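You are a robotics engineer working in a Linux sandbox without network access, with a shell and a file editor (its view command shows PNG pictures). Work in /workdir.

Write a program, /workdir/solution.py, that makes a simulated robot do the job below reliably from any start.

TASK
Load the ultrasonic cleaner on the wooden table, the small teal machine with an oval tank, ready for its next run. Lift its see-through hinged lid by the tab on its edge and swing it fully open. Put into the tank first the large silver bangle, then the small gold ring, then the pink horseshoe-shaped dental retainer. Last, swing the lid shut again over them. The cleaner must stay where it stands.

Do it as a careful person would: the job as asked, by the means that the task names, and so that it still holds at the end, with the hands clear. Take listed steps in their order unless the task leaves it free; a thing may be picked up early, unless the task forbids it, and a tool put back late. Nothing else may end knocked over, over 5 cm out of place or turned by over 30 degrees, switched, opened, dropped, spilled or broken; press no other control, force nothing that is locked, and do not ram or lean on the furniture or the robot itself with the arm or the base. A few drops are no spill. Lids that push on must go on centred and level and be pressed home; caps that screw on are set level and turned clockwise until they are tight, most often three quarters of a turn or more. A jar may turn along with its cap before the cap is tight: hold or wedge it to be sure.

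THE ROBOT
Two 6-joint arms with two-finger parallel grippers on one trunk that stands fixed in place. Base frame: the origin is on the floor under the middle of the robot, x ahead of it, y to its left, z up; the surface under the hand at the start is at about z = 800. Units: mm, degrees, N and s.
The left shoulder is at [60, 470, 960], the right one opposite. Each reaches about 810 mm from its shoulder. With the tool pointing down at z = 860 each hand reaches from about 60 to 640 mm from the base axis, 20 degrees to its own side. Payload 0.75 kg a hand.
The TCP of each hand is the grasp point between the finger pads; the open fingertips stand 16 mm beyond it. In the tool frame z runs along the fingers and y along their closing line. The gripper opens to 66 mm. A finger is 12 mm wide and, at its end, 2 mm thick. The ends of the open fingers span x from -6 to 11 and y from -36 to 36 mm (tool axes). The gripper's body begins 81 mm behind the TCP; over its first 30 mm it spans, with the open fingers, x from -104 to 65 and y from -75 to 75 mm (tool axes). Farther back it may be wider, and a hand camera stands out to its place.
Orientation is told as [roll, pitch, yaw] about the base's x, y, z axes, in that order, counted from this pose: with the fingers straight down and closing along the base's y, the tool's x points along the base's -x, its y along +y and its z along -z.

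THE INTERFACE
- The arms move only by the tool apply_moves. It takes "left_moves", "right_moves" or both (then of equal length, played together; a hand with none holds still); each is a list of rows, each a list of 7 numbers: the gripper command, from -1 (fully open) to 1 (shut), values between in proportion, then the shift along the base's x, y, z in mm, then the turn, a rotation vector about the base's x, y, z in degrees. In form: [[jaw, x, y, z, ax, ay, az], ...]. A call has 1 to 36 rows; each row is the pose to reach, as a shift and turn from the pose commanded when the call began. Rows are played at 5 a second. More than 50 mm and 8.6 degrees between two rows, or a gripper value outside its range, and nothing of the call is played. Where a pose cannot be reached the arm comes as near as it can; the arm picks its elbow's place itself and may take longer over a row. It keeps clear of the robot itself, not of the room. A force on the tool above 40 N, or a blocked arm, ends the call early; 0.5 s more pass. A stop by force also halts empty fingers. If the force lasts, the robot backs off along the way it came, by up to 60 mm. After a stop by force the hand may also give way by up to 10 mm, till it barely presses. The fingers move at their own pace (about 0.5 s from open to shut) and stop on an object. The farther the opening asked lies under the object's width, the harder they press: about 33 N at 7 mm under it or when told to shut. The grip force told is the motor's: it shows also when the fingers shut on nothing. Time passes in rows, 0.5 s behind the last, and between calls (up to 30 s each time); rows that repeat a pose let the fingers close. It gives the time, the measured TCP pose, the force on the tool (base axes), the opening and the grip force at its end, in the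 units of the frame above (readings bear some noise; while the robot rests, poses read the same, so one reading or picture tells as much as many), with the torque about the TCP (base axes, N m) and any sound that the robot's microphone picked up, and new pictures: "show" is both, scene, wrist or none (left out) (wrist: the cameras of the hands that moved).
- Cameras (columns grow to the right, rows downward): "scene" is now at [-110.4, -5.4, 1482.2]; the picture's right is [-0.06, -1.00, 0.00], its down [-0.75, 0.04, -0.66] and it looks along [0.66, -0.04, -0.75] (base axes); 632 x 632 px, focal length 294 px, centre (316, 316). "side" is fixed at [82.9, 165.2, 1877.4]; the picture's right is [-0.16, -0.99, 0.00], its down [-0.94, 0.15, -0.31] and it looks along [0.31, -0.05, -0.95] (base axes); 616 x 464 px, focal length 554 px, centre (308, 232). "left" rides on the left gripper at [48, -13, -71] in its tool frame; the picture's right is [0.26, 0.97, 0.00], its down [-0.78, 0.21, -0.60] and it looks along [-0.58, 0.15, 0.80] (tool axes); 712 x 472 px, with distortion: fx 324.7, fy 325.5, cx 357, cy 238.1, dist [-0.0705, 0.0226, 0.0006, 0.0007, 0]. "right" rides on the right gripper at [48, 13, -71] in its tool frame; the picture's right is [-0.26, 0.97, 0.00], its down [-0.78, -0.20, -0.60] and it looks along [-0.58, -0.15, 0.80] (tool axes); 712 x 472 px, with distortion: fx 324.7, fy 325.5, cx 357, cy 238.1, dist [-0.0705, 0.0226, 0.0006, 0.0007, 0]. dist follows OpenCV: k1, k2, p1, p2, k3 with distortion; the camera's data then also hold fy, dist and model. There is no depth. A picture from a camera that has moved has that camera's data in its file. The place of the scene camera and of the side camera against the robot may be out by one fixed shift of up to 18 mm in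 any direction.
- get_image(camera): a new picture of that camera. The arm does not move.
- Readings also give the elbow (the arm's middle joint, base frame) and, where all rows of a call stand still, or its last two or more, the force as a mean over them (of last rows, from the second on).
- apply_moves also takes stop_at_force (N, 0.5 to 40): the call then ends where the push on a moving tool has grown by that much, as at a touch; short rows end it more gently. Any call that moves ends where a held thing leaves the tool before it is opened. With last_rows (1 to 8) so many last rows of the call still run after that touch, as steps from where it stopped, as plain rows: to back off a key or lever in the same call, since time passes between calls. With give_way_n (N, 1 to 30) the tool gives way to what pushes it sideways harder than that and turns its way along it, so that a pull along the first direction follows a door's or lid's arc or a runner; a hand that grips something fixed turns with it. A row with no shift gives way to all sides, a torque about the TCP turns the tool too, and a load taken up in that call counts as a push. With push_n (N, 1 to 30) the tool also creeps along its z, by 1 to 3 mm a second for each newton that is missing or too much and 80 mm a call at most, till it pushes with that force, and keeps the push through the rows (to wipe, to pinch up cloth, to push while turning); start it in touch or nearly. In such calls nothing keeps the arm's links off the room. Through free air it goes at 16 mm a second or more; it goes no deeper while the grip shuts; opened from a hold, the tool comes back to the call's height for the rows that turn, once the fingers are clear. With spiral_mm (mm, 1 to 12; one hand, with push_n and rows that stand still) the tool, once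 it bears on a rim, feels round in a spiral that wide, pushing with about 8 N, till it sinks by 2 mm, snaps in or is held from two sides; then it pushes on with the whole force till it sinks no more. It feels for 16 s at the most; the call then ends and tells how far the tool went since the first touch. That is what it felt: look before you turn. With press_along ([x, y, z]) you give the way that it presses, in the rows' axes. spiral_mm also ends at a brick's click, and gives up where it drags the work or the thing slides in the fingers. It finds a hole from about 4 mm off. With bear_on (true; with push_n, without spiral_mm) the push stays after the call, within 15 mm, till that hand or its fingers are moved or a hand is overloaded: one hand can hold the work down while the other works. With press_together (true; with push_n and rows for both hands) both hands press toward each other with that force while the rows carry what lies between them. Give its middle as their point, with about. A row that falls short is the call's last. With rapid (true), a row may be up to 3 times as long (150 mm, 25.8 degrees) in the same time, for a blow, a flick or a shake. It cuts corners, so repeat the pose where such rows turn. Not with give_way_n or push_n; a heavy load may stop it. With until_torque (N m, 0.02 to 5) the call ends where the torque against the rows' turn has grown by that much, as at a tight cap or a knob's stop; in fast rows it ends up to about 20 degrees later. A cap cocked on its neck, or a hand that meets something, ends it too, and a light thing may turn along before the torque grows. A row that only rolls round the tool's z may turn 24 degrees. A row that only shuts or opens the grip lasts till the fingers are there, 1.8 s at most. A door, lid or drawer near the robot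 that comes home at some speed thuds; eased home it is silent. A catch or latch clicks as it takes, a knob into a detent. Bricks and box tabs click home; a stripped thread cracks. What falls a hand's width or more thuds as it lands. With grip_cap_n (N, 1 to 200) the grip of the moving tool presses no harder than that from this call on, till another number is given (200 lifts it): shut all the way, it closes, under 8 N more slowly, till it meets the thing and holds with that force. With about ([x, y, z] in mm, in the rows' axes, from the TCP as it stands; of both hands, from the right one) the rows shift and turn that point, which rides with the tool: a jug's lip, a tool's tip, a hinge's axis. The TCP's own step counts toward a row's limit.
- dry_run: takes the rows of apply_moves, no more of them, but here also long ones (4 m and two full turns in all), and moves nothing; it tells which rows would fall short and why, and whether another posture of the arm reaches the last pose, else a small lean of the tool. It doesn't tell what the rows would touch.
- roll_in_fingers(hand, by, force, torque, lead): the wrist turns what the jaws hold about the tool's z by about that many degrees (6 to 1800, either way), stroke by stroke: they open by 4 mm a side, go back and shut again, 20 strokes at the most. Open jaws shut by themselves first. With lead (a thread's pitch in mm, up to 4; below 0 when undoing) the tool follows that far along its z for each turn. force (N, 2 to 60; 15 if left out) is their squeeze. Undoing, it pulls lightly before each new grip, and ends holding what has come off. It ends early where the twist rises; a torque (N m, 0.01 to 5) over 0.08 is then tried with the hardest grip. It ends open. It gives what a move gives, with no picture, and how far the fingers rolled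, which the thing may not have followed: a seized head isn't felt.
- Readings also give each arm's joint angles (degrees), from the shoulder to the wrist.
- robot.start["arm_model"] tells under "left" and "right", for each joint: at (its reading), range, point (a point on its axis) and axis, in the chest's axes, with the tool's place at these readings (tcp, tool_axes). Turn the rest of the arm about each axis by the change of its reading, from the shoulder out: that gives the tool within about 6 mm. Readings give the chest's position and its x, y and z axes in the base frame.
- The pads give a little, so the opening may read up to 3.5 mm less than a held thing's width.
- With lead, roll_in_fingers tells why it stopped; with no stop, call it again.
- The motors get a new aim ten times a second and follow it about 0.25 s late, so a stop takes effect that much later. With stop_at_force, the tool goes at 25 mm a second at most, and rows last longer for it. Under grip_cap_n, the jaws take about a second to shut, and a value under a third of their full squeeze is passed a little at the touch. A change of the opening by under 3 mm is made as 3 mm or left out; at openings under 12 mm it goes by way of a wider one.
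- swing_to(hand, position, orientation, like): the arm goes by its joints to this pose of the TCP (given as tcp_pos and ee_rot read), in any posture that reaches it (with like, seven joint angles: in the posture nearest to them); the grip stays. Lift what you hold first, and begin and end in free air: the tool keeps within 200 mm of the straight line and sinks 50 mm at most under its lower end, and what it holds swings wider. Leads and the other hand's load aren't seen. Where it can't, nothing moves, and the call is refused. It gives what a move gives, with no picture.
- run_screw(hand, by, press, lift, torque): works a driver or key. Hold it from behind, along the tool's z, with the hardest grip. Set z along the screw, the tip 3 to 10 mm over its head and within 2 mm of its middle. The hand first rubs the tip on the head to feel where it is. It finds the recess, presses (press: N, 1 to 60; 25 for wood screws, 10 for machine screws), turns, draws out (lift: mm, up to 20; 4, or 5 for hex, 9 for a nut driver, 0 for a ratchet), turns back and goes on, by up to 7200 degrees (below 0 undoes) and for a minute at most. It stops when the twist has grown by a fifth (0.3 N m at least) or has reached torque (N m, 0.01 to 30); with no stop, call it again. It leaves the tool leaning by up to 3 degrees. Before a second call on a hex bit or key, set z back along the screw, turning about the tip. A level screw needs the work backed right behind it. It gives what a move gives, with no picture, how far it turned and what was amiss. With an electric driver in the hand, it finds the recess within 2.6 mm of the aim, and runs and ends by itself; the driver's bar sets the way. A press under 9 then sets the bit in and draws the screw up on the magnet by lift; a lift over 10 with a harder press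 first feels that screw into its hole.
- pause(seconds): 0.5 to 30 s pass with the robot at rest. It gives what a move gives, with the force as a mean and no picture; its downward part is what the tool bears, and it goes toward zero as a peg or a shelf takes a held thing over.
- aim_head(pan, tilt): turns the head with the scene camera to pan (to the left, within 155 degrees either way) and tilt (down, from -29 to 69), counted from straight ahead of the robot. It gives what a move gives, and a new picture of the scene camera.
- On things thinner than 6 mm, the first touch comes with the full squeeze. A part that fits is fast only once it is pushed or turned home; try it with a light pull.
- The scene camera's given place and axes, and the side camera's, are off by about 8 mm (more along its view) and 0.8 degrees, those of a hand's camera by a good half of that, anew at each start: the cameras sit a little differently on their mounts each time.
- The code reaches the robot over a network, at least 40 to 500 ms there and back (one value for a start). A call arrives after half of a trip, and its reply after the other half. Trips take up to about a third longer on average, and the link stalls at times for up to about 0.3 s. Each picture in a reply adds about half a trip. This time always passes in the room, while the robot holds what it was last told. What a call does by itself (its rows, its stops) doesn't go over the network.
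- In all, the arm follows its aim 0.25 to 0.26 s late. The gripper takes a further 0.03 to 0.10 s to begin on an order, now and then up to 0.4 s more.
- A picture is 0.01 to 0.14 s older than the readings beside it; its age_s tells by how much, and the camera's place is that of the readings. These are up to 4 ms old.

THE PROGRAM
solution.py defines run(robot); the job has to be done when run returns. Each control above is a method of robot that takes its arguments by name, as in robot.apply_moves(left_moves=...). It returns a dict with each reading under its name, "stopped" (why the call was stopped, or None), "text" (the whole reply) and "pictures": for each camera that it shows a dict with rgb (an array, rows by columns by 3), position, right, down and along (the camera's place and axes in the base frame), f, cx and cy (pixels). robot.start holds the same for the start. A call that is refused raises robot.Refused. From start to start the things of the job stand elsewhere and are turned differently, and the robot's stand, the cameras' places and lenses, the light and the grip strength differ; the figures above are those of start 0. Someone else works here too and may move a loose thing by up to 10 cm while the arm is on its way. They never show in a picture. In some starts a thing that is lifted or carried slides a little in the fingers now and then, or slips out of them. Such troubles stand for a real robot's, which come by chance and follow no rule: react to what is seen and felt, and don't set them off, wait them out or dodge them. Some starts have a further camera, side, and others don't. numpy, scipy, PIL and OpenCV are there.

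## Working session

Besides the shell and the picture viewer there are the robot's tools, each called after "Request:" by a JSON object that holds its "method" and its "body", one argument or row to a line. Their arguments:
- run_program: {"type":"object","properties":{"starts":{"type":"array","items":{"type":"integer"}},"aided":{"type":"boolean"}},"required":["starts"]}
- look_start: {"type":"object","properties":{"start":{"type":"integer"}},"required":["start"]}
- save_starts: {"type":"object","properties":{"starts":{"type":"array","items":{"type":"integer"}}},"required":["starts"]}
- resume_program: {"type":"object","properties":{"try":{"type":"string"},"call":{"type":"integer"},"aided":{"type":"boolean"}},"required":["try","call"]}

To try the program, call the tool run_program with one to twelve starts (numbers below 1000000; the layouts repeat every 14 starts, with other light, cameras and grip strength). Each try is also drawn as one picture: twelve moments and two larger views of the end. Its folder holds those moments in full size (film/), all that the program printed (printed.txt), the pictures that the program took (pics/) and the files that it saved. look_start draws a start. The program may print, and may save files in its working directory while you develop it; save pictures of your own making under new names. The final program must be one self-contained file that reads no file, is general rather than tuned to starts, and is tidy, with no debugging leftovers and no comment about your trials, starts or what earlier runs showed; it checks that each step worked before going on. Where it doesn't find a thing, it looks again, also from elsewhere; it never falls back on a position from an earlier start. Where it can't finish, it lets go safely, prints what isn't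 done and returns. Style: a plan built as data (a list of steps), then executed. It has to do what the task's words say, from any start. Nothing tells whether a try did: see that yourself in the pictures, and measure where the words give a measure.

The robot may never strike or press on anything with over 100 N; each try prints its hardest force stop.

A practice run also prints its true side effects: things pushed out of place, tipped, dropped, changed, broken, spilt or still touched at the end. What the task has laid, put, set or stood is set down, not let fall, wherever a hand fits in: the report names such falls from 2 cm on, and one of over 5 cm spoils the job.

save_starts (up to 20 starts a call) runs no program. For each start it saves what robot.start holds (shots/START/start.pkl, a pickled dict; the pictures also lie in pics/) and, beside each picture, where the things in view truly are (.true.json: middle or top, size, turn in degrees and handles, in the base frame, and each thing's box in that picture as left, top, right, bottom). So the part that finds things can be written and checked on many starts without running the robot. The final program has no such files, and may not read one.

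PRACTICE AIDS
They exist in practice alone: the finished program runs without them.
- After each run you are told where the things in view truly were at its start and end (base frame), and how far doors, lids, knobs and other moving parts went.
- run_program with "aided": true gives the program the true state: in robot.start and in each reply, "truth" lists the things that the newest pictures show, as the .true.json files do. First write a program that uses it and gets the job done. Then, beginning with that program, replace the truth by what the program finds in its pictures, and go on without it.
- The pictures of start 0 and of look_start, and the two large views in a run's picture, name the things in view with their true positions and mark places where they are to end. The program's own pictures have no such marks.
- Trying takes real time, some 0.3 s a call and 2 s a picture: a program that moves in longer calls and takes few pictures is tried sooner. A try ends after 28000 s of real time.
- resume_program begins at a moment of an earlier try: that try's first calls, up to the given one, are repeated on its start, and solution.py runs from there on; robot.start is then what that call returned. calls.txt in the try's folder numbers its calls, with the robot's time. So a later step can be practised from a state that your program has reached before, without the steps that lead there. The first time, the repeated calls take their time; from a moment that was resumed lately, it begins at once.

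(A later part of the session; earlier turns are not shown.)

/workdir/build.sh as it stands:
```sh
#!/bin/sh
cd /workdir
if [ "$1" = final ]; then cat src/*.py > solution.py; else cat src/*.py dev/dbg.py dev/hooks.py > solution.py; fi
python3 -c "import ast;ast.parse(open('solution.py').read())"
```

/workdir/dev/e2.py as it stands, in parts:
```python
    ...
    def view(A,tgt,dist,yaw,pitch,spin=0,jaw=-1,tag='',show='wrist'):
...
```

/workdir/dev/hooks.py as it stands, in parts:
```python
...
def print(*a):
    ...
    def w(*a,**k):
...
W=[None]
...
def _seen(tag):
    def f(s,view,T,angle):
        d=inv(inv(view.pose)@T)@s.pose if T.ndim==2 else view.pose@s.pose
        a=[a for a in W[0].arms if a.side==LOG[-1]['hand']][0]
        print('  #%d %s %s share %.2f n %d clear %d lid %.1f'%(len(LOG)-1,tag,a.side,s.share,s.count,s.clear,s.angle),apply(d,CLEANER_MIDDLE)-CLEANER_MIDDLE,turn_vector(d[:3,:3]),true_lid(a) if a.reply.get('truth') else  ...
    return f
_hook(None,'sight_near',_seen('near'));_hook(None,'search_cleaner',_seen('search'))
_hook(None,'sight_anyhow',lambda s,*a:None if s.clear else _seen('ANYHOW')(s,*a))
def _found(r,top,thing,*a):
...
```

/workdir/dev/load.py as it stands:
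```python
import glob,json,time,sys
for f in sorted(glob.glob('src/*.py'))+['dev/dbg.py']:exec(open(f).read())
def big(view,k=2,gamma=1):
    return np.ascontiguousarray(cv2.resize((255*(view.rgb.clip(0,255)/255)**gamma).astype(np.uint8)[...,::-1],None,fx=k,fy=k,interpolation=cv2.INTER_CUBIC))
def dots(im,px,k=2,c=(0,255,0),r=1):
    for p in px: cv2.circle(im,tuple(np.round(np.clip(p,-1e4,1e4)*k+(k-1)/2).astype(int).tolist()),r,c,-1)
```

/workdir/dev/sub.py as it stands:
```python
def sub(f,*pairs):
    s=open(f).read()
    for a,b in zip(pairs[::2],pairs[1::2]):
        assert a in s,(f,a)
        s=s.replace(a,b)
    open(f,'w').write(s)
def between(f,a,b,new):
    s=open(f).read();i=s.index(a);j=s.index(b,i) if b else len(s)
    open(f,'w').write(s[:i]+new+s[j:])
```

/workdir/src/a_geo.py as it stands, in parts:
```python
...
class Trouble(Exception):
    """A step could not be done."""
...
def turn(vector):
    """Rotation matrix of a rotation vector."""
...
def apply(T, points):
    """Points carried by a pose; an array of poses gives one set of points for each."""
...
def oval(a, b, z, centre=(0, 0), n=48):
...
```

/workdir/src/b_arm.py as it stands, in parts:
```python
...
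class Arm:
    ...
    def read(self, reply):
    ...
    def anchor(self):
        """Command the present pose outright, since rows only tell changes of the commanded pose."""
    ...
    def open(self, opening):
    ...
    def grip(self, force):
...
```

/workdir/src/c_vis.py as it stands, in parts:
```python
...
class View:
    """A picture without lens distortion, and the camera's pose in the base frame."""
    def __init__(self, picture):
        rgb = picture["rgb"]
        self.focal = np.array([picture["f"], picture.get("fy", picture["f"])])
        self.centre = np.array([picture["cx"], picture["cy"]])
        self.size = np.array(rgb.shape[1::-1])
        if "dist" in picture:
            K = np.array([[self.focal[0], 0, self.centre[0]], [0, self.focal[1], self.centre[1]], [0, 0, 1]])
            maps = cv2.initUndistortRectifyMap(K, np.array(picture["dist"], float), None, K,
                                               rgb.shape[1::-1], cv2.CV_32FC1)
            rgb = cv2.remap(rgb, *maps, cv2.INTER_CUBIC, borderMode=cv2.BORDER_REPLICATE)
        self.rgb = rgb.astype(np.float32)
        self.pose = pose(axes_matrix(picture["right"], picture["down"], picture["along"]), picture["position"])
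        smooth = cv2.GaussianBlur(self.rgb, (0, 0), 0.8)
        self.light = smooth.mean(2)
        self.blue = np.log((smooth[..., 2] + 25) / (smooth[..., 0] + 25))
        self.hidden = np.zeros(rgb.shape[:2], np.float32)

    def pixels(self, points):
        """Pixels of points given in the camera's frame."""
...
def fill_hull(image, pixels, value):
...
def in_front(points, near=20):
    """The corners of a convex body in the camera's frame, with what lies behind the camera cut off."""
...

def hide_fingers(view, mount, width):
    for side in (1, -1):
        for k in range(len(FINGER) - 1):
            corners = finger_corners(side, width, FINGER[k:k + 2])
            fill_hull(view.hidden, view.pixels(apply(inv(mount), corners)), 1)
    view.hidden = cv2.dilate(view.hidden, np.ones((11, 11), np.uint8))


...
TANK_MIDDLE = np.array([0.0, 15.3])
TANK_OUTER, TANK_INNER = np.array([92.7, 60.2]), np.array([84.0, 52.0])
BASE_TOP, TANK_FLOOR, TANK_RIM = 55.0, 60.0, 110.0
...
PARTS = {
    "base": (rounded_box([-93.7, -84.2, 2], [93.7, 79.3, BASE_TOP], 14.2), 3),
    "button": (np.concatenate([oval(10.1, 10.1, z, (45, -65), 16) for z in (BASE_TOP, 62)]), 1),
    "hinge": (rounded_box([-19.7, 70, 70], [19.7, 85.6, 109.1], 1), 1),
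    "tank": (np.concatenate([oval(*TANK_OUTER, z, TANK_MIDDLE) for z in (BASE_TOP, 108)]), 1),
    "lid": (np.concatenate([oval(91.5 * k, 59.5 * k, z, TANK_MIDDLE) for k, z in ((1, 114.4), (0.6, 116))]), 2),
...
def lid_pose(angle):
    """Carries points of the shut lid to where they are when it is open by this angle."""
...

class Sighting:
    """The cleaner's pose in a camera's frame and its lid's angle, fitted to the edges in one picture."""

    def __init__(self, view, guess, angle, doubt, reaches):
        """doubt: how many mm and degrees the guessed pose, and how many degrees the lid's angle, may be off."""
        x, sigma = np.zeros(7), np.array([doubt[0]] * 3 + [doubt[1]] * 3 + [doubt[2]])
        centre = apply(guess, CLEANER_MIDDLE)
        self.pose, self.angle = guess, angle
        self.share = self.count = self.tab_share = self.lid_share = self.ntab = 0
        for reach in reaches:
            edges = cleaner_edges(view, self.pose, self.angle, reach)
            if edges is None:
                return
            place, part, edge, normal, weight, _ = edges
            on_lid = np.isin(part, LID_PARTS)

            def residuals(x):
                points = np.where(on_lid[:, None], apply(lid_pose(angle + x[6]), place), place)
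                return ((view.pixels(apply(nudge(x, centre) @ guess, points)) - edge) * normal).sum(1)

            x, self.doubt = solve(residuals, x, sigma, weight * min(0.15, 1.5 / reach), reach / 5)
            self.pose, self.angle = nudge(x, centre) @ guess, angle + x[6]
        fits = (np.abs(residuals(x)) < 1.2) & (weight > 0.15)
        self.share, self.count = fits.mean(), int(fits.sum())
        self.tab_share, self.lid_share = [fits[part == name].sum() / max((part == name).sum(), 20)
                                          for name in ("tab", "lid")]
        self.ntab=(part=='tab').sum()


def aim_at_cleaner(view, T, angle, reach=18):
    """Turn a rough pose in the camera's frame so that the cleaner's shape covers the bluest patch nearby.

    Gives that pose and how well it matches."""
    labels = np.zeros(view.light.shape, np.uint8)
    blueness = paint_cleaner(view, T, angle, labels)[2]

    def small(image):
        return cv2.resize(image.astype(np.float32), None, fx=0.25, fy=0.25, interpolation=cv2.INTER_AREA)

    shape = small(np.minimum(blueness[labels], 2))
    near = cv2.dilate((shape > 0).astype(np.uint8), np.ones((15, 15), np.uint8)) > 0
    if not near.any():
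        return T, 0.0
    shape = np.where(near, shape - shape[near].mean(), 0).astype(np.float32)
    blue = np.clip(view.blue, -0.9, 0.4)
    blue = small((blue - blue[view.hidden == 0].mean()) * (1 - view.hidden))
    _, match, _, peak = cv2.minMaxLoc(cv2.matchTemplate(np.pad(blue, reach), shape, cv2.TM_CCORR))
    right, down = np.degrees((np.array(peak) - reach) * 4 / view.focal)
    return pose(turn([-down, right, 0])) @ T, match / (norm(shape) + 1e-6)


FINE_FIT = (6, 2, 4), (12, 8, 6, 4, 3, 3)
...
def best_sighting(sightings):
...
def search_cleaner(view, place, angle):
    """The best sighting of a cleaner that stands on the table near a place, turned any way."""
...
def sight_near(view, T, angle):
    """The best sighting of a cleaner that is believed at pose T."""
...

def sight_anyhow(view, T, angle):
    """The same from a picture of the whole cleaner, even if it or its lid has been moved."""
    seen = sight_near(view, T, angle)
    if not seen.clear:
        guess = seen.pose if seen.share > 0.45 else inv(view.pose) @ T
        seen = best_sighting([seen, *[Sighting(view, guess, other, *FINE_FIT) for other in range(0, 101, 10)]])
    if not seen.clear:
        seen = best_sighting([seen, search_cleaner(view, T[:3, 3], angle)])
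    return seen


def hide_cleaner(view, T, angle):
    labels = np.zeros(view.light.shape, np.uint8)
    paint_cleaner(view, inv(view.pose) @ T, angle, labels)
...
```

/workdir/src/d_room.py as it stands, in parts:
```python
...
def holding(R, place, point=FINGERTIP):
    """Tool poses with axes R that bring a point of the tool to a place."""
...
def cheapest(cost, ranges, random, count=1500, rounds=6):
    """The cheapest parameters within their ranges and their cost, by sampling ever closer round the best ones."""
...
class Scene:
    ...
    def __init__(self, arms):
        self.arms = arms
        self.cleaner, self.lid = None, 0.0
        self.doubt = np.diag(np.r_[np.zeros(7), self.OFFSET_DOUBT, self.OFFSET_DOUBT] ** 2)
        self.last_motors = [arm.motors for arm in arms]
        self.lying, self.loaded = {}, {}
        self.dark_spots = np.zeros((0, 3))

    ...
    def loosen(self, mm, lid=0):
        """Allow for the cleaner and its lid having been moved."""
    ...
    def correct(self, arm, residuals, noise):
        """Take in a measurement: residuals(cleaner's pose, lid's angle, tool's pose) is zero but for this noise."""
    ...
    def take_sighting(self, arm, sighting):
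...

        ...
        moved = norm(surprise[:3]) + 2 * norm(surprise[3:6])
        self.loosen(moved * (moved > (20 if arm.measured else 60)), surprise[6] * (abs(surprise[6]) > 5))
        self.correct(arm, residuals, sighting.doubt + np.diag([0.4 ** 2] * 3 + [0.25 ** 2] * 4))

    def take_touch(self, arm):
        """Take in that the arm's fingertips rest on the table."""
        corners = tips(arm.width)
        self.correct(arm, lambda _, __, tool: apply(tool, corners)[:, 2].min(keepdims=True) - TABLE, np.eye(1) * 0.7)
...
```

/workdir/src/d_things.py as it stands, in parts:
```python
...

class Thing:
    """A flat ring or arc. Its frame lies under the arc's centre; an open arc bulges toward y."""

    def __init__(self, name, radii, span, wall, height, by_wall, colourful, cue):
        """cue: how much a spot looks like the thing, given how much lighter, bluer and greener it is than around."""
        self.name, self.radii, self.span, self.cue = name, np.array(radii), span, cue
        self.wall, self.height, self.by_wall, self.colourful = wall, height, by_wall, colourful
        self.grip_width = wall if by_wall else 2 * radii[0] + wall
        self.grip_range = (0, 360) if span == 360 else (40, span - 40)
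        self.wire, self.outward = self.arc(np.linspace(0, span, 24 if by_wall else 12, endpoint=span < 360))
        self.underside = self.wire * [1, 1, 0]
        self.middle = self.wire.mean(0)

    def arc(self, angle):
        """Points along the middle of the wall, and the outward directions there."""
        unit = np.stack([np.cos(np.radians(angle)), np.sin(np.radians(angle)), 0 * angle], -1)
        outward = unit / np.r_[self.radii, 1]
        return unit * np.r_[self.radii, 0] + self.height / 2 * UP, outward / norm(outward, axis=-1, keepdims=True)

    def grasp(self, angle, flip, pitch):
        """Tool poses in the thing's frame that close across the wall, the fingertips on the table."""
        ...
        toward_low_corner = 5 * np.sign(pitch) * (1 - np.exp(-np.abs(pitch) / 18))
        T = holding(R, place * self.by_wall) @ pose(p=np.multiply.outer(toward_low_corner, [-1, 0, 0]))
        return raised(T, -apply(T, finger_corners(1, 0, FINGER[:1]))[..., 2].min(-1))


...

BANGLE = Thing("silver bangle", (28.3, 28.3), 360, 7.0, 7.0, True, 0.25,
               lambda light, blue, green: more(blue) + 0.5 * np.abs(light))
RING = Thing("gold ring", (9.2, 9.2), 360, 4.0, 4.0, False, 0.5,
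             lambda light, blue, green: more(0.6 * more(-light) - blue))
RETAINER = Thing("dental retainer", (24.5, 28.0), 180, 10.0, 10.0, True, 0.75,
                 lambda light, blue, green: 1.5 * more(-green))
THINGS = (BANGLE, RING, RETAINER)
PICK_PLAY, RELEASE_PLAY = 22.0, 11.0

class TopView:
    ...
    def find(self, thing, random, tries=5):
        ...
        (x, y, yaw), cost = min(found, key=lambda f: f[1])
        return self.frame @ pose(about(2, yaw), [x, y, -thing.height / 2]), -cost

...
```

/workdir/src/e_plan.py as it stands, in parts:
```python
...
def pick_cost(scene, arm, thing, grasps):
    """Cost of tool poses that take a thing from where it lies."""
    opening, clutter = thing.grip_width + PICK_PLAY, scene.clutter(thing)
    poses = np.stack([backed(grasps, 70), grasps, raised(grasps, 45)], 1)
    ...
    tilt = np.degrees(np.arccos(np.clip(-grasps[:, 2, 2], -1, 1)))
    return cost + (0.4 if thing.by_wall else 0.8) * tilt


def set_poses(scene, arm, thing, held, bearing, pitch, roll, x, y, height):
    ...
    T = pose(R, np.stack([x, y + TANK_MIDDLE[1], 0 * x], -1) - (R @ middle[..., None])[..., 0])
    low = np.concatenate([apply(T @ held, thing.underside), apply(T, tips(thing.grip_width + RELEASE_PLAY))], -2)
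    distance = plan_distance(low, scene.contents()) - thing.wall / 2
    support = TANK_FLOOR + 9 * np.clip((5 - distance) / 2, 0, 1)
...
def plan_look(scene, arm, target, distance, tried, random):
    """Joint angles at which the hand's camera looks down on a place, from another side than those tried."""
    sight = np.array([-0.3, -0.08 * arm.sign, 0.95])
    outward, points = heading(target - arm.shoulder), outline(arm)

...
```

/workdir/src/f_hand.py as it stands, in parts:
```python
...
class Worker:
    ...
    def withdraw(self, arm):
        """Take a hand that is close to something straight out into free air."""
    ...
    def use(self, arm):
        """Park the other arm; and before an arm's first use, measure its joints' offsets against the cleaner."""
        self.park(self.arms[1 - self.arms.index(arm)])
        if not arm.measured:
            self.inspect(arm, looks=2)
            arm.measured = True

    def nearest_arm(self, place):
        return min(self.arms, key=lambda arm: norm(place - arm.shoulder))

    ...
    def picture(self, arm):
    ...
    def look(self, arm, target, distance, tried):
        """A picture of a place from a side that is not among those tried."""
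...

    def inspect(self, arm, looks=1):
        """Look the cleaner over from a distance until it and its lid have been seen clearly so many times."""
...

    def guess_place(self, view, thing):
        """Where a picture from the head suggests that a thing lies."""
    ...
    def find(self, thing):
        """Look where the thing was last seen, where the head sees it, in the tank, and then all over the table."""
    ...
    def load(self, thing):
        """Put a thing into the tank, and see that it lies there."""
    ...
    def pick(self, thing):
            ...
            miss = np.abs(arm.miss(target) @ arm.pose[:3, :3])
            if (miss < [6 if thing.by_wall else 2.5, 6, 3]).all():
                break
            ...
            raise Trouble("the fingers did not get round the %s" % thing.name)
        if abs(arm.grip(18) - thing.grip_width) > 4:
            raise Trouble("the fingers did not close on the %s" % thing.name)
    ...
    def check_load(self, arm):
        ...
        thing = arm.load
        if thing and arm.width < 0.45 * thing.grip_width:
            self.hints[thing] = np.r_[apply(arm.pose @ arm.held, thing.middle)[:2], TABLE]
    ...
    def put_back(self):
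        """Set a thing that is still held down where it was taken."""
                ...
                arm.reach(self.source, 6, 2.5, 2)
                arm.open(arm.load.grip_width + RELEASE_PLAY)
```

Request:
{"method": "resume_program", "body": {
  "try": "014_start8",
  "call": 141
}}

```text
start 8: the program ran to its end; ended at 404 s after 18 calls; force stops 0; side effects: gold ring was let fall 5 cm into its place; picture: runs/029_start8/film.png
truly, at the start (base frame, mm): ultrasonic cleaner lid middle [473.0, 20.0, 914.0], turned to -0.0 degrees (shut 0.0, open 100.0); silver bangle middle [493.0, -149.0, 803.0], turned -139.0 degrees; ultrasonic cleaner middle [486.0, 19.0, 855.0], turned 88.0 degrees; gold ring middle [584.0, -231.0, 802.0], turned 45.0 degrees; dental retainer middle [367.0, 203.0, 805.0], turned -9.0 degrees; ultrasonic cleaner cord middle [367.0, 50.0, 824.0]; ultrasonic cleaner plug middle [389.0, 132.0, 821.0], turned 0.0 degrees; ultrasonic start button middle [553.0, 62.0, 859.0], slid to -0.0 (shut 0.0, open 4.0)
truly, at the end (base frame, mm): ultrasonic cleaner lid middle [385.0, 17.0, 978.0], turned to 100.0 degrees (shut 0.0, open 100.0); silver bangle middle [453.0, 4.0, 863.0], turned -148.0 degrees; ultrasonic cleaner middle [476.0, 16.0, 855.0], turned 89.0 degrees; gold ring middle [557.0, -184.0, 802.0], turned 53.0 degrees; dental retainer middle [367.0, 203.0, 805.0], turned -9.0 degrees; ultrasonic start button middle [542.0, 60.0, 859.0], slid to -0.0 (shut 0.0, open 4.0); ultrasonic cleaner cord middle [357.0, 42.0, 824.0]; ultrasonic cleaner plug middle [380.0, 125.0, 821.0], turned -1.0 degrees
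truly, parts that move: ultrasonic cleaner lid turns from 0 (shut) to 100 (open) degrees: -0 at the start, -0 to 100 on the way, 100 at the end; ultrasonic start button slides from 0 (shut) to 4 (open) mm: -0 at the start, -0 to -0 on the way, -0 at the end
grip 334.6 22.1 16.9
lift 336.5 22.3 8.1
1:22.3 2:22.3 3:22.3 4:22.1 5:22.1 6:0.0 stopped in row 7 (right hand):
```

```bash
cd /workdir && cat > /tmp/ed.py <<'EOF'
exec(open('dev/sub.py').read())
sub('src/c_vis.py',
'''        self.hidden = np.zeros(rgb.shape[:2], np.float32)
''','''        self.hidden, self.grey = np.zeros(rgb.shape[:2], np.float32), 0.0
''',
'''def hide_fingers(view, mount, width):
''','''def hide_fingers(view, mount, width):
    """Mark the fingers in a picture, and take their colour for grey."""
''',
'''    view.hidden = cv2.dilate(view.hidden, np.ones((11, 11), np.uint8))
''','''    view.grey = np.median(view.blue[view.hidden > 0])
    view.hidden = cv2.dilate(view.hidden, np.ones((11, 11), np.uint8))
''',
'''class Sighting:
''','''def tint_match(view, T, angle):
    """The share of the tank's mouth that looks blue where the lid should cover it, and grey where it should not."""
    mouth, lid = np.zeros((2, *view.light.shape), np.uint8)
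    for image, body in ((mouth, apply(T, oval(*TANK_INNER, TANK_RIM, TANK_MIDDLE))),
                        (lid, apply(T @ lid_pose(angle), PARTS["lid"][0]))):
        if (body[:, 2] > 20).any():
            fill_hull(image, view.pixels(in_front(body)), 1)
    agrees = ((view.blue > view.grey + 0.15) == (lid > 0))[(mouth > 0) & (view.hidden == 0)]
    return (agrees.sum() + 100) / (agrees.size + 100)


class Sighting:
''',
'''        self.share = self.count = self.tab_share = self.lid_share = self.ntab = 0
''','''        self.share = self.count = self.tab_share = self.lid_share = self.tint = 0
''',
'''        self.ntab=(part=='tab').sum()
''','''        self.tint = tint_match(view, self.pose, self.angle)
''')
EOF
python3 /tmp/ed.py; cat > dev/t_tint.py <<'EOF'
exec(open('dev/load.py').read())
for r in sys.argv[1:]:
  L=pickle.load(open(f'runs/{r}/log.pkl','rb'));out={}
  for i,d in enumerate(L):
    if d['tag'] not in('inspect','take_aim','check_tank') or (r=='014_start8' and i>21) or d.get('truth') is None: continue
    t={x['name']:x for x in d['truth']}.get('ultrasonic cleaner lid')
    if t is None: continue
    v=View(d['pictures'][d['hand']]);v.pose=d['tool']@d['mount'];hide_fingers(v,d['mount'],d['width'])
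    s=sight_near(v,d['C'],t['now'])
    out.setdefault(d['tag'],[]).append('%d:%.0f %.2f/%.2f'%(i,t['now'],s.tint,tint_match(v,s.pose,0 if t['now']>50 else 100)))
  for k,a in out.items(): print(r,k,' | '.join(a))
EOF
OMP_NUM_THREADS=1 python3 dev/t_tint.py 013_start0 013_start6 014_start1 014_start3 014_start4 014_start5 014_start7 014_start8
```

```text
013_start0 inspect 1:-0 0.99/0.02 | 2:-0 0.93/0.08 | 5:100 1.00/0.01 | 21:100 1.00/0.01 | 22:100 1.00/0.01 | 34:-0 0.98/0.02
013_start0 take_aim 3:-0 1.00/0.01 | 4:-0 1.00/0.01 | 11:100 1.00/0.00 | 12:100 1.00/0.00 | 18:100 1.00/0.00 | 19:100 1.00/0.00 | 29:100 1.00/0.00 | 30:100 1.00/0.00 | 32:100 1.00/1.00 | 33:100 1.00/1.00
013_start0 check_tank 13:100 1.00/0.00 | 20:100 1.00/0.00 | 31:100 1.00/0.00
013_start6 inspect 1:-0 0.82/0.18 | 2:-0 0.84/0.16 | 5:100 1.00/0.00 | 6:100 1.00/0.01 | 7:100 1.00/0.00 | 8:100 1.00/0.01 | 9:100 1.00/0.01 | 34:35 0.98/0.92 | 35:35 0.99/0.02 | 38:-0 0.97/0.03
013_start6 take_aim 3:-0 1.00/0.00 | 4:-0 1.00/0.00 | 14:100 1.00/0.00 | 15:100 1.00/0.00 | 22:100 1.00/0.00 | 23:100 1.00/0.01 | 29:100 1.00/0.00 | 30:100 1.00/0.00 | 32:100 0.64/0.18 | 33:100 0.69/0.13 | 36:35 0.93/0.60 | 37:35 0.92/0.49
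013_start6 check_tank 16:100 1.00/0.00 | 24:100 1.00/0.00 | 31:100 1.00/0.00
014_start1 inspect 1:-0 0.89/0.12 | 2:-0 0.80/0.21 | 5:99 1.00/0.01 | 20:99 1.00/0.01 | 21:99 1.00/0.01 | 31:-0 0.95/0.05
014_start1 take_aim 3:-0 0.99/0.01 | 4:-0 1.00/0.01 | 10:99 1.00/0.00 | 11:99 1.00/0.00 | 17:99 1.00/0.00 | 18:99 1.00/0.00 | 26:99 1.00/0.00 | 27:99 1.00/0.00 | 29:99 1.00/0.01 | 30:99 1.00/0.01
014_start1 check_tank 12:99 1.00/0.00 | 19:99 1.00/0.00 | 28:99 1.00/0.00
014_start3 inspect 1:-0 1.00/0.00 | 2:-0 1.00/0.00 | 5:99 0.96/0.04 | 6:99 1.00/0.01 | 7:99 0.98/0.02 | 31:-0 1.00/0.00
014_start3 take_aim 3:-0 1.00/0.00 | 4:-0 1.00/0.00 | 12:99 0.97/0.03 | 13:99 0.97/0.03 | 19:99 1.00/0.00 | 20:99 0.98/0.02 | 26:99 0.57/0.43 | 27:99 0.80/0.20 | 29:99 1.00/1.00 | 30:99 1.00/1.00
014_start3 check_tank 14:99 1.00/0.00 | 21:99 1.00/0.00 | 28:99 0.63/0.37
014_start4 inspect 1:-0 0.99/0.01 | 2:-0 0.96/0.04 | 5:100 1.00/0.00 | 6:100 1.00/0.00 | 7:100 1.00/0.01 | 8:100 1.00/0.00 | 9:100 1.00/0.01 | 10:100 1.00/0.00 | 11:100 1.00/0.01 | 35:0 0.99/0.01
014_start4 take_aim 3:-0 1.00/0.01 | 4:-0 1.00/0.00 | 16:100 1.00/0.00 | 17:100 1.00/0.00 | 23:100 1.00/0.00 | 24:100 1.00/0.00 | 30:100 1.00/0.00 | 31:100 1.00/0.00 | 33:100 0.63/0.64 | 34:100 0.63/0.58
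014_start4 check_tank 18:100 1.00/0.00 | 25:100 1.00/0.00 | 32:100 1.00/0.00
014_start5 inspect 1:-0 1.00/0.00 | 2:-0 1.00/0.00 | 5:99 1.00/0.01 | 20:99 1.00/0.00 | 21:99 1.00/0.00 | 22:99 1.00/0.00 | 23:99 1.00/0.00 | 33:0 1.00/0.00
014_start5 take_aim 3:-0 1.00/0.00 | 4:-0 1.00/0.00 | 10:99 1.00/0.00 | 11:99 1.00/0.00 | 17:99 1.00/0.00 | 18:99 1.00/0.00 | 28:99 1.00/0.00 | 29:99 1.00/0.00 | 31:99 1.00/0.00 | 32:99 1.00/0.00
014_start5 check_tank 12:99 1.00/0.00 | 19:99 1.00/0.00 | 30:99 1.00/0.00
014_start7 inspect 1:-0 0.93/0.08 | 2:-0 0.86/0.15 | 5:100 1.00/0.01 | 6:100 1.00/0.01 | 7:100 1.00/0.01 | 34:-0 0.94/0.06
014_start7 take_aim 3:-0 1.00/0.00 | 4:-0 1.00/0.00 | 12:100 0.99/0.01 | 13:100 1.00/0.00 | 14:100 1.00/0.00 | 15:100 1.00/0.00 | 21:100 1.00/0.00 | 22:100 1.00/0.00 | 29:100 1.00/0.00 | 30:100 1.00/0.00 | 32:100 1.00/1.00 | 33:100 1.00/1.00
014_start7 check_tank 16:100 1.00/0.00 | 23:100 1.00/0.00 | 31:100 1.00/0.00
014_start8 inspect 1:-0 1.00/0.00 | 2:-0 0.99/0.02 | 5:100 1.00/0.00 | 6:100 0.94/0.06 | 7:100 1.00/0.01 | 8:100 1.00/0.01 | 9:100 1.00/0.01 | 10:100 1.00/0.01 | 11:100 1.00/0.01 | 12:100 1.00/0.01 | 13:100 1.00/0.01 | 14:100 1.00/0.01 | 15:100 0.99/0.01
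014_start8 take_aim 3:-0 1.00/0.00 | 4:-0 1.00/0.00 | 20:100 1.00/0.00 | 21:100 1.00/0.00
```

```bash
cd /workdir && cat > /tmp/ed.py <<'EOF'
exec(open('dev/sub.py').read())
sub('src/c_vis.py',
'''        self.share = self.count = self.tab_share = self.lid_share = self.tint = 0
''','''        self.share, self.count = 0.0, 0
        self.plausible = self.shows_lid = self.certain = False
''')
between('src/c_vis.py','        self.tab_share, self.lid_share = [','\n\ndef aim_at_cleaner','''        tab, lid = [fits[part == name].sum() / max((part == name).sum(), 20) for name in ("tab", "lid")]
        self.plausible = self.share > 0.55 and self.count > 100 and tint_match(view, self.pose, self.angle) > 0.55
        self.shows_lid = tab > 0.45 or lid > 0.6
        self.certain = self.plausible and self.share > 0.7 and tab > 0.45 and lid > 0.6
''')
between('src/c_vis.py','def sight_anyhow','def hide_cleaner','''def sight_anyhow(view, T, angle):
    """The same from a picture of the whole cleaner, even if it or its lid has been moved."""
    seen = sight_near(view, T, angle)
    if not seen.plausible:
        seen = best_sighting([seen, search_cleaner(view, T[:3, 3], angle)])
    if seen.certain:
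        return seen
    others = [Sighting(view, seen.pose, other, *FINE_FIT) for other in range(0, 101, 10)]
    return best_sighting([other for other in others if other.certain] or [seen])


''')
sub('src/d_room.py',
'''        self.loosen(moved * (moved > (20 if arm.measured else 60)), surprise[6] * (abs(surprise[6]) > 5))
        self.correct(arm, residuals, sighting.doubt + np.diag([0.4 ** 2] * 3 + [0.25 ** 2] * 4))
''','''        self.loosen(moved * (moved > (20 if arm.measured else 60)),
                    surprise[6] * (sighting.certain and abs(surprise[6]) > 5))
        noise = np.array([0.4] * 3 + [0.25] * 3 + [0.25 if sighting.shows_lid else 6.0])
        self.correct(arm, residuals, sighting.doubt + np.diag(noise ** 2))
        self.sure = True
''',
'''        self.cleaner, self.lid = None, 0.0
''','''        self.cleaner, self.lid, self.sure = None, 0.0, False
''')
EOF
python3 /tmp/ed.py; sed -i 's/s\.clear else/s.certain else/; s/clear %d lid/clear %d%d%d lid/; s/s.count,s.clear,s.angle/s.count,s.plausible,s.shows_lid,s.certain,s.angle/' dev/hooks.py; grep -n 'clear' dev/hooks.py | cut -c1-160
```

```text
37:        print('  #%d %s %s share %.2f n %d clear %d%d%d lid %.1f'%(len(LOG)-1,tag,a.side,s.share,s.count,s.plausible,s.shows_lid,s.certain,s.angle),apply(d,C
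```

```bash
cd /workdir && cat > /tmp/ed.py <<'EOF'
exec(open('dev/sub.py').read())
between('src/f_hand.py','    def inspect(self','    def guess_place','''    def inspect(self, arm, looks=1, lid_matters=True):
        """Look the cleaner over from a distance so many times; a look that leaves the lid in doubt counts half."""
        scene, tried = self.scene, []
        scene.sure = False
        for _ in range(looks + 3):
            middle = apply(scene.cleaner, CLEANER_MIDDLE + scene.lid * np.array([0, 0.3, 0.55]))
            seen = sight_anyhow(self.look(arm, middle, 260 + 0.4 * scene.lid, tried), scene.cleaner, scene.lid)
            if seen.plausible:
                scene.take_sighting(arm, seen)
                looks -= 0.5 if lid_matters and not seen.certain else 1
            if looks <= 0:
                scene.sure = True
                return
        raise Trouble("the cleaner and its lid were not seen clearly")

''')
sub('src/f_hand.py','''        if not arm.measured:
            self.inspect(arm, looks=2)
            arm.measured = True
''','''        if not arm.measured:
            self.inspect(arm, looks=2, lid_matters=False)
            arm.measured = True
        if not self.scene.sure:
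            self.inspect(arm)
''',
'''        """Park the other arm; and before an arm's first use, measure its joints' offsets against the cleaner."""''',
'''        """Park the other arm; measure a new arm's joint offsets against the cleaner; settle any doubt about that."""''')
sub('src/d_room.py','''        self.sure = True
''','')
sub('src/e_plan.py','''    sight = np.array([-0.3, -0.08 * arm.sign, 0.95])
''','''    sight = turn([5.5 * arm.sign, -16 - 5 * arm.width / JAW_OPEN, 0]) @ UP
''')
EOF
python3 /tmp/ed.py
cat > dev/e9.py <<'EOF'
WALL=True
if WALL:
    RING.by_wall=True;RING.grip_width=4.0;PICK_PLAY=12.0
def plan_pick(scene,thing,random):
    arm=W[0].nearest_arm(scene.lying[thing][:3,3])
    x,c=cheapest(lambda x:pick_cost(scene,arm,thing,scene.lying[thing]@thing.grasp(*x))+np.abs(x[2]),[(0,360),(-1,1),(-45,45)],random)
    print('pick',x,c);return arm,thing.grasp(*x),None
def shake(w):
    w.find(RING);arm=w.pick(RING);w.picture(arm);robot=w.robot;out=[]
    S=(1.,2,3,2,1,0,1,2,3,2,1,0,1,2,3,2,1,0)
    for k in range(20):
        r=robot.apply_moves(**{arm.side+'_moves':[list(map(float,[1,-20*s,-30*s*arm.sign,30*s,3*s,3*s,0])) for s in S]})
        wd=r[arm.side+'_grip_width'];out.append('%d:%.1f'%(k+1,wd))
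        if r['stopped'] or wd<1.5: out.append(str(r['stopped'])[:30]);break
    builtins.print(' '.join(out))
    arm.read(r);w.picture(arm)
PLAN=[PLAN[0],('shake',shake,(),2)]
EOF
./build.sh; cat dev/e9.py >> solution.py
```

```text
(no output)
```

Request:
{"method": "run_program", "body": {
  "starts": [1,8],
  "aided": true
}}

```text
start 1: the program ran to its end; ended at 157 s after 48 calls; force stops 0; side effects: gold ring is still touched; picture: runs/030_start1/film.png
truly, at the start (base frame, mm): ultrasonic cleaner lid middle [511.0, -34.0, 914.0], turned to -0.0 degrees (shut 0.0, open 100.0); silver bangle middle [311.0, -177.0, 803.0], turned 178.0 degrees; ultrasonic cleaner middle [498.0, -34.0, 855.0], turned -90.0 degrees; gold ring middle [373.0, -177.0, 802.0], turned 90.0 degrees; dental retainer middle [347.0, 196.0, 805.0], turned -60.0 degrees; ultrasonic start button middle [433.0, -79.0, 859.0], slid to -0.0 (shut 0.0, open 4.0)
truly, at the end (base frame, mm): ultrasonic cleaner lid middle [511.0, -34.0, 914.0], turned to -0.0 degrees (shut 0.0, open 100.0); silver bangle middle [311.0, -177.0, 803.0], turned 178.0 degrees; ultrasonic cleaner middle [498.0, -34.0, 855.0], turned -90.0 degrees; gold ring middle [376.0, -181.0, 860.0], turned 83.0 degrees; dental retainer middle [347.0, 196.0, 805.0], turned -60.0 degrees; ultrasonic start button middle [433.0, -79.0, 859.0], slid to -0.0 (shut 0.0, open 4.0); ultrasonic cleaner cord middle [642.0, -111.0, 813.0]; ultrasonic cleaner plug middle [660.0, -20.0, 821.0], turned 0.0 degrees
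truly, parts that move: ultrasonic cleaner lid turns from 0 (shut) to 100 (open) degrees: -0 at the start, -0 to -0 on the way, -0 at the end; ultrasonic start button slides from 0 (shut) to 4 (open) mm: -0 at the start, -0 to -0 on the way, -0 at the end
1:6.4 2:6.4 3:6.4 4:6.2 5:6.2 6:6.2 7:6.2 8:6.2 9:6.2 10:5.9 11:5.9 12:5.9 13:5.9 14:5.9 15:5.9 16:5.9 17:5.9 18:5.9 19:5.9 20:5.9

start 8: the program ran to its end; ended at 189 s after 58 calls; force stops 0; side effects: gold ring is still touched; picture: runs/030_start8/film.png
truly, at the start (base frame, mm): ultrasonic cleaner lid middle [473.0, 20.0, 914.0], turned to -0.0 degrees (shut 0.0, open 100.0); silver bangle middle [493.0, -149.0, 803.0], turned -139.0 degrees; ultrasonic cleaner middle [486.0, 19.0, 855.0], turned 88.0 degrees; gold ring middle [584.0, -231.0, 802.0], turned 45.0 degrees; dental retainer middle [367.0, 203.0, 805.0], turned -9.0 degrees; ultrasonic cleaner cord middle [367.0, 50.0, 824.0]; ultrasonic cleaner plug middle [389.0, 132.0, 821.0], turned 0.0 degrees; ultrasonic start button middle [553.0, 62.0, 859.0], slid to -0.0 (shut 0.0, open 4.0)
truly, at the end (base frame, mm): ultrasonic cleaner lid middle [473.0, 20.0, 914.0], turned to -0.0 degrees (shut 0.0, open 100.0); silver bangle middle [493.0, -149.0, 803.0], turned -139.0 degrees; ultrasonic cleaner middle [486.0, 19.0, 855.0], turned 88.0 degrees; gold ring middle [576.0, -235.0, 859.0], turned 107.0 degrees; dental retainer middle [367.0, 203.0, 805.0], turned -9.0 degrees; ultrasonic start button middle [553.0, 62.0, 859.0], slid to -0.0 (shut 0.0, open 4.0); ultrasonic cleaner cord middle [367.0, 50.0, 824.0]; ultrasonic cleaner plug middle [389.0, 132.0, 821.0], turned 0.0 degrees
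truly, parts that move: ultrasonic cleaner lid turns from 0 (shut) to 100 (open) degrees: -0 at the start, -0 to -0 on the way, -0 at the end; ultrasonic start button slides from 0 (shut) to 4 (open) mm: -0 at the start, -0 to -0 on the way, -0 at the end
1:6.2 2:6.2 3:6.2 4:6.0 5:6.0 6:6.0 7:6.0 8:6.0 9:6.0 10:6.0 11:5.8 12:5.8 13:5.8 14:5.5 15:5.5 16:5.5 17:3.9 18:3.7 19:3.7 20:3.7
```

```bash
cd /workdir && cat runs/030_start1/trace.txt runs/030_start8/trace.txt | cut -c1-170; python3 - <<'EOF'
import pickle
for r in ('030_start1','030_start8'):
    print(len(pickle.load(open(f'runs/{r}/log.pkl','rb'))))
EOF
n1=$(python3 -c "import pickle;print(len(pickle.load(open('runs/030_start1/log.pkl','rb'))))"); n8=$(python3 -c "import pickle;print(len(pickle.load(open('runs/030_start8/log.pkl','rb'))))")
OMP_NUM_THREADS=1 python3 dev/t_held.py v/a.png 030_start1:{$((n1-4)),$((n1-3)),$((n1-2)),$((n1-1))} 030_start8:{$((n8-4)),$((n8-3)),$((n8-2)),$((n8-1))}
```

```text
  mount 0.98 [-2.2 -4.1 -1.9]
  #0 search right share 0.89 n 327 clear 111 lid 1.5 [501.9 -26.7 798.5] [  3.4  -3.7 -84.7] (-0.0, [498.0, -34.0, 855.0], -90.0, 0)
  #1 near right share 0.96 n 384 clear 111 lid 0.2 [3.  2.1 0.7] [-0.3 -0.1 -0.1] (-0.0, [498.0, -34.0, 855.0], -90.0, 0)
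  #2 near right share 0.91 n 357 clear 111 lid 0.7 [1.2 1.  0.7] [-0.1 -0.2  0.1] (-0.0, [498.0, -34.0, 855.0], -90.0, 0)
  inspected: lid 0.0 +- 0.0 [497.4 -31.  799.7] -88.1
  #2 find silver bangle reach 340 score 0.65 at [ 306.8 -185.3  800. ] yaw 0 ('err', array([-4.2, -8.3]))
  #2 find gold ring reach 340 score 0.72 at [ 368.9 -185.3  800. ] yaw 0 ('err', array([-4.1, -8.3]))
  #2 find dental retainer reach 340 score 0.63 at [331.9 169.  800. ] yaw -60 ('err', array([ -2.1, -19.5]))
Done: find the cleaner
  #3 find gold ring reach 200 score 0.89 at [ 369.  -172.3  800. ] yaw 0 ('err', array([-4. ,  4.7]))
pick [243.2   0.8  -0. ] 0.0011876844026915718
  #4 find gold ring reach 130 score 0.93 at [ 369.1 -174.4  800. ] yaw 0 ('err', array([-3.9,  2.6]))
  #5 find gold ring reach 60 score 0.73 at [ 368.3 -175.5  800. ] yaw 0 ('err', array([-4.7,  1.5]))
  touched [-0.3 -1.   0. ]
  #6 find gold ring reach 60 score 0.58 at [ 367.3 -173.2  800. ] yaw 0 ('err', array([-5.7,  3.8]))
  grip 6.6
Done: shake
t=157
  mount 0.98 [-0.5  1.   5.1]
  #0 search left share 0.79 n 271 clear 111 lid -0.0 [500.2  21.1 794.8] [-0.5 -4.5 87.8] (-0.0, [486.0, 19.0, 855.0], 88.0, 0)
  #1 near left share 0.86 n 300 clear 111 lid 0.1 [-0.6  2.2  0.4] [-0.3 -0.1 -0.5] (-0.0, [486.0, 19.0, 855.0], 88.0, 0)
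  #2 near left share 0.84 n 340 clear 111 lid 0.0 [-4.7 -0.1  5. ] [-0.3  0.7 -0.5] (-0.0, [486.0, 19.0, 855.0], 88.0, 0)
  inspected: lid 0.0 +- 0.0 [480.4  11.4 799.8] 87.4
  #2 find silver bangle reach 340 score 0.73 at [ 502.2 -145.3  800. ] yaw 0 ('err', array([9.2, 3.7]))
  #2 find gold ring reach 340 score 0.72 at [ 590.4 -226.   800. ] yaw 0 ('err', array([6.4, 5. ]))
  #2 find dental retainer reach 340 score 0.44 at [374.8 183.2 800. ] yaw -11 ('err', array([10.2, -5. ]))
Done: find the cleaner
  mount 0.98 [ 0.6 -1.6 -9.3]
  #3 near right share 0.84 n 280 clear 111 lid 0.2 [  2.4 -10.4  -5.7] [ 0.7  1.9 -1.1] (-0.0, [486.0, 19.0, 855.0], 88.0, 0)
  #4 near right share 0.82 n 279 clear 111 lid 0.1 [1.9 0.  2.2] [ 0.3  0.7 -1.1] (-0.0, [486.0, 19.0, 855.0], 88.0, 0)
  inspected: lid 0.0 +- 0.0 [488.7  20.4 801. ] 88.4
  #5 find gold ring reach 200 score 0.65 at [ 585.2 -232.   800. ] yaw 0 ('err', array([ 1.2, -1. ]))
pick [198.8   0.5   0. ] 0.0009184942129407396
  #6 find gold ring reach 130 score 0.92 at [ 586. -232.  800.] yaw 0 ('err', array([ 2., -1.]))
  #7 find gold ring reach 60 score 0.70 at [ 584.  -231.1  800. ] yaw 0 ('err', array([-0. , -0.1]))
  touched [0.8 0.5 0.1]
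  #8 find gold ring reach 60 score 0.54 at [ 584.8 -229.2  800. ] yaw 0 ('err', array([1.8, 1.8]))
  grip 6.2
Done: shake
t=189
9
11
```

View /workdir/v/a.png

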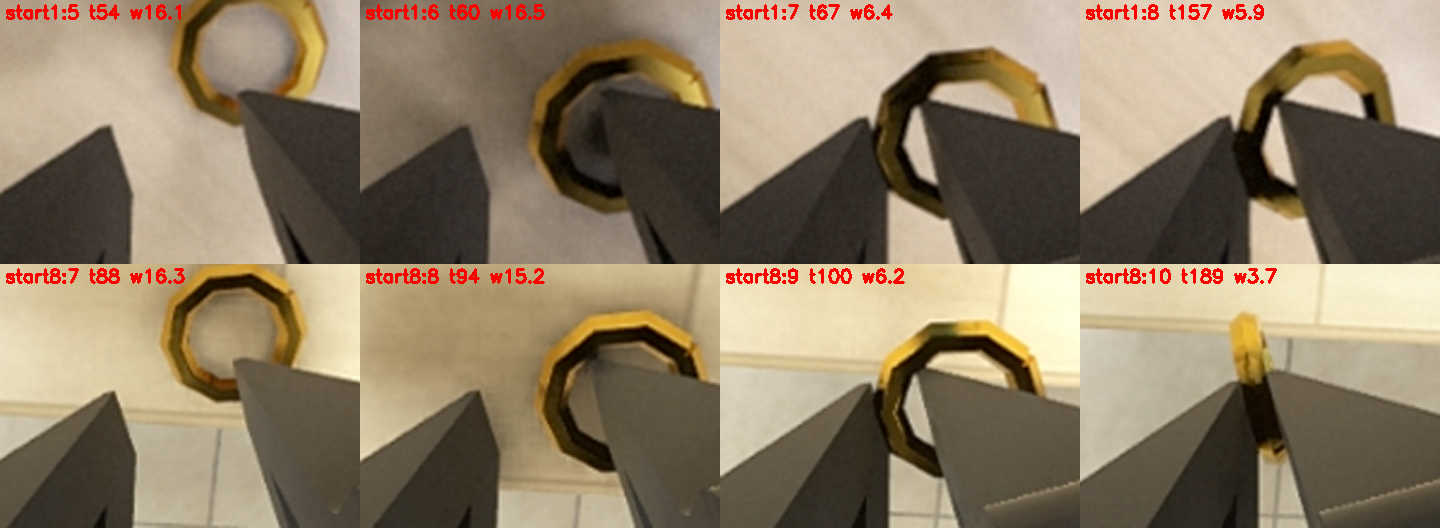

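```bash
cd /workdir && cat > /tmp/ed.py <<'EOF'
exec(open('dev/sub.py').read())
between('src/d_room.py','class Thing:','    def arc(self','''class Thing:
    """A flat ring or arc, taken by its wall. Its frame lies under the arc's centre; an open arc bulges toward y."""

    def __init__(self, name, radii, span, wall, colourful, cue):
        """cue: how much a spot looks like the thing, given how much lighter, bluer and greener it is than around."""
        self.name, self.radii, self.span, self.wall = name, np.array(radii), span, wall
        self.colourful, self.cue = colourful, cue
        self.small = radii[0] < 15
        self.opening = min(wall + 22, 1.75 * radii[0])
        self.grip_range = (0, 360) if span == 360 else (40, span - 40)
        self.wire, self.outward = self.arc(np.linspace(0, span, 12 if self.small else 24, endpoint=span < 360))
        self.underside = self.wire * [1, 1, 0]
        self.middle = self.wire.mean(0)

''')
sub('src/d_room.py','self.height / 2 * UP','self.wall / 2 * UP','holding(R, place * self.by_wall)','holding(R, place)',
'360, 7.0, 7.0, True, 0.25','360, 7.0, 0.25','360, 4.0, 4.0, False, 0.5','360, 4.0, 0.5','180, 10.0, 10.0, True, 0.75','180, 10.0, 0.75',
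'PICK_PLAY, RELEASE_PLAY = 22.0, 11.0','RELEASE_PLAY = 11.0','thing.height','thing.wall')
sub('src/e_plan.py','thing.grip_width + PICK_PLAY','thing.opening','thing.grip_width + RELEASE_PLAY','thing.wall + RELEASE_PLAY','(0.4 if thing.by_wall else 0.8) * tilt','(2.0 if thing.small else 0.5) * tilt')
sub('src/f_hand.py','thing.grip_width + PICK_PLAY','thing.opening','[6 if thing.by_wall else 2.5, 6, 3]','([3, 4, 3] if thing.small else [6, 6, 3])',
'if abs(arm.grip(18) - thing.grip_width) > 4:','if not 0.6 * thing.wall < arm.grip(18) < thing.wall + 4.5:',
'0.45 * thing.grip_width','0.6 * thing.wall','thing.grip_width + RELEASE_PLAY','thing.wall + RELEASE_PLAY','arm.load.grip_width','arm.load.wall')
EOF
python3 /tmp/ed.py; grep -n -E 'grip_width|by_wall|\.height' src/*.py
cat > dev/e9.py <<'EOF'
_pp=plan_pick
def plan_pick(scene,thing,random):
    scene.lid=100.
    try: return _pp(scene,thing,random)
    finally: scene.lid=0.
def shake(w,thing):
    w.find(thing);arm=w.pick(thing);w.picture(arm);robot=w.robot;out=[thing.name,'%.1f'%arm.width]
    S=(1.,2,3,2,1,0,1,2,3,2,1,0,1,2,3,2,1,0)
    for k in range(10):
        r=robot.apply_moves(**{arm.side+'_moves':[list(map(float,[1,-20*s,-30*s*arm.sign,30*s,3*s,3*s,0])) for s in S]})
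        wd=r[arm.side+'_grip_width'];out.append('%d:%.1f'%(k+1,wd))
        if r['stopped'] or wd<1.5: out.append(str(r['stopped'])[:30]);break
    builtins.print(' '.join(out))
    arm.read(r);arm.anchor();w.picture(arm);w.put_back();w.withdraw(arm);arm.open(JAW_OPEN)
PLAN=[PLAN[0]]+[('shake',shake,(t,),2) for t in (RING,BANGLE,RETAINER)]
EOF
./build.sh; cat dev/e9.py >> solution.py
```

```text
src/b_arm.py:85:        self.width = reply[self.side + "_grip_width"]
src/d_things.py:8:    def __init__(self, name, radii, span, wall, height, by_wall, colourful, cue):
src/d_things.py:11:        self.wall, self.height, self.by_wall, self.colourful = wall, height, by_wall, colourful
src/d_things.py:12:        self.grip_width = wall if by_wall else 2 * radii[0] + wall
src/d_things.py:14:        self.wire, self.outward = self.arc(np.linspace(0, span, 24 if by_wall else 12, endpoint=span < 360))
src/d_things.py:22:        return unit * np.r_[self.radii, 0] + self.height / 2 * UP, outward / norm(outward, axis=-1, keepdims=True)
src/d_things.py:29:        T = holding(R, place * self.by_wall) @ pose(p=np.multiply.outer(toward_low_corner, [-1, 0, 0]))
src/d_things.py:107:        return self.frame @ pose(about(2, yaw), [x, y, -thing.height / 2]), -cost
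src/d_things.py:119:    return TopView(view, pose(p=[centre[0], centre[1], TABLE + thing.height / 2]), reach, on_table)
src/d_things.py:130:    return TopView(view, cleaner @ pose(p=[*TANK_MIDDLE, TANK_FLOOR + thing.height / 2]), 95, through_mouth)
src/e_plan.py:92:    opening, clutter = thing.grip_width + PICK_PLAY, scene.clutter(thing)
src/e_plan.py:100:    return cost + (0.4 if thing.by_wall else 0.8) * tilt
src/e_plan.py:109:    low = np.concatenate([apply(T @ held, thing.underside), apply(T, tips(thing.grip_width + RELEASE_PLAY))], -2)
src/e_plan.py:119:    cost = way_cost(scene, arm, poses, np.concatenate([BODY_POINTS, finger_points(thing.grip_width + RELEASE_PLAY)]))
src/f_hand.py:274:        arm.open(thing.grip_width + PICK_PLAY)
src/f_hand.py:282:            if (miss < [6 if thing.by_wall else 2.5, 6, 3]).all():
src/f_hand.py:287:        if abs(arm.grip(18) - thing.grip_width) > 4:
src/f_hand.py:309:        if thing and arm.width < 0.45 * thing.grip_width:
src/f_hand.py:325:        arm.open(thing.grip_width + RELEASE_PLAY)
src/f_hand.py:369:                arm.open(arm.load.grip_width + RELEASE_PLAY)Traceback (most recent call last):
  File "/tmp/ed.py", line 2, in <module>
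    between('src/d_room.py','class Thing:','    def arc(self','''class Thing:
    ~~~~~~~^^^^^^^^^^^^^^^^^^^^^^^^^^^^^^^^^^^^^^^^^^^^^^^^^^^^^^^^^^^^^^^^^^
        """A flat ring or arc, taken by its wall. Its frame lies under the arc's centre; an open arc bulges toward y."""
        ^^^^^^^^^^^^^^^^^^^^^^^^^^^^^^^^^^^^^^^^^^^^^^^^^^^^^^^^^^^^^^^^^^^^^^^^^^^^^^^^^^^^^^^^^^^^^^^^^^^^^^^^^^^^^^^^
    ...<11 lines>...
    
    
    ''')
    ^^^^
  File "<string>", line 8, in between
ValueError: substring not found
```

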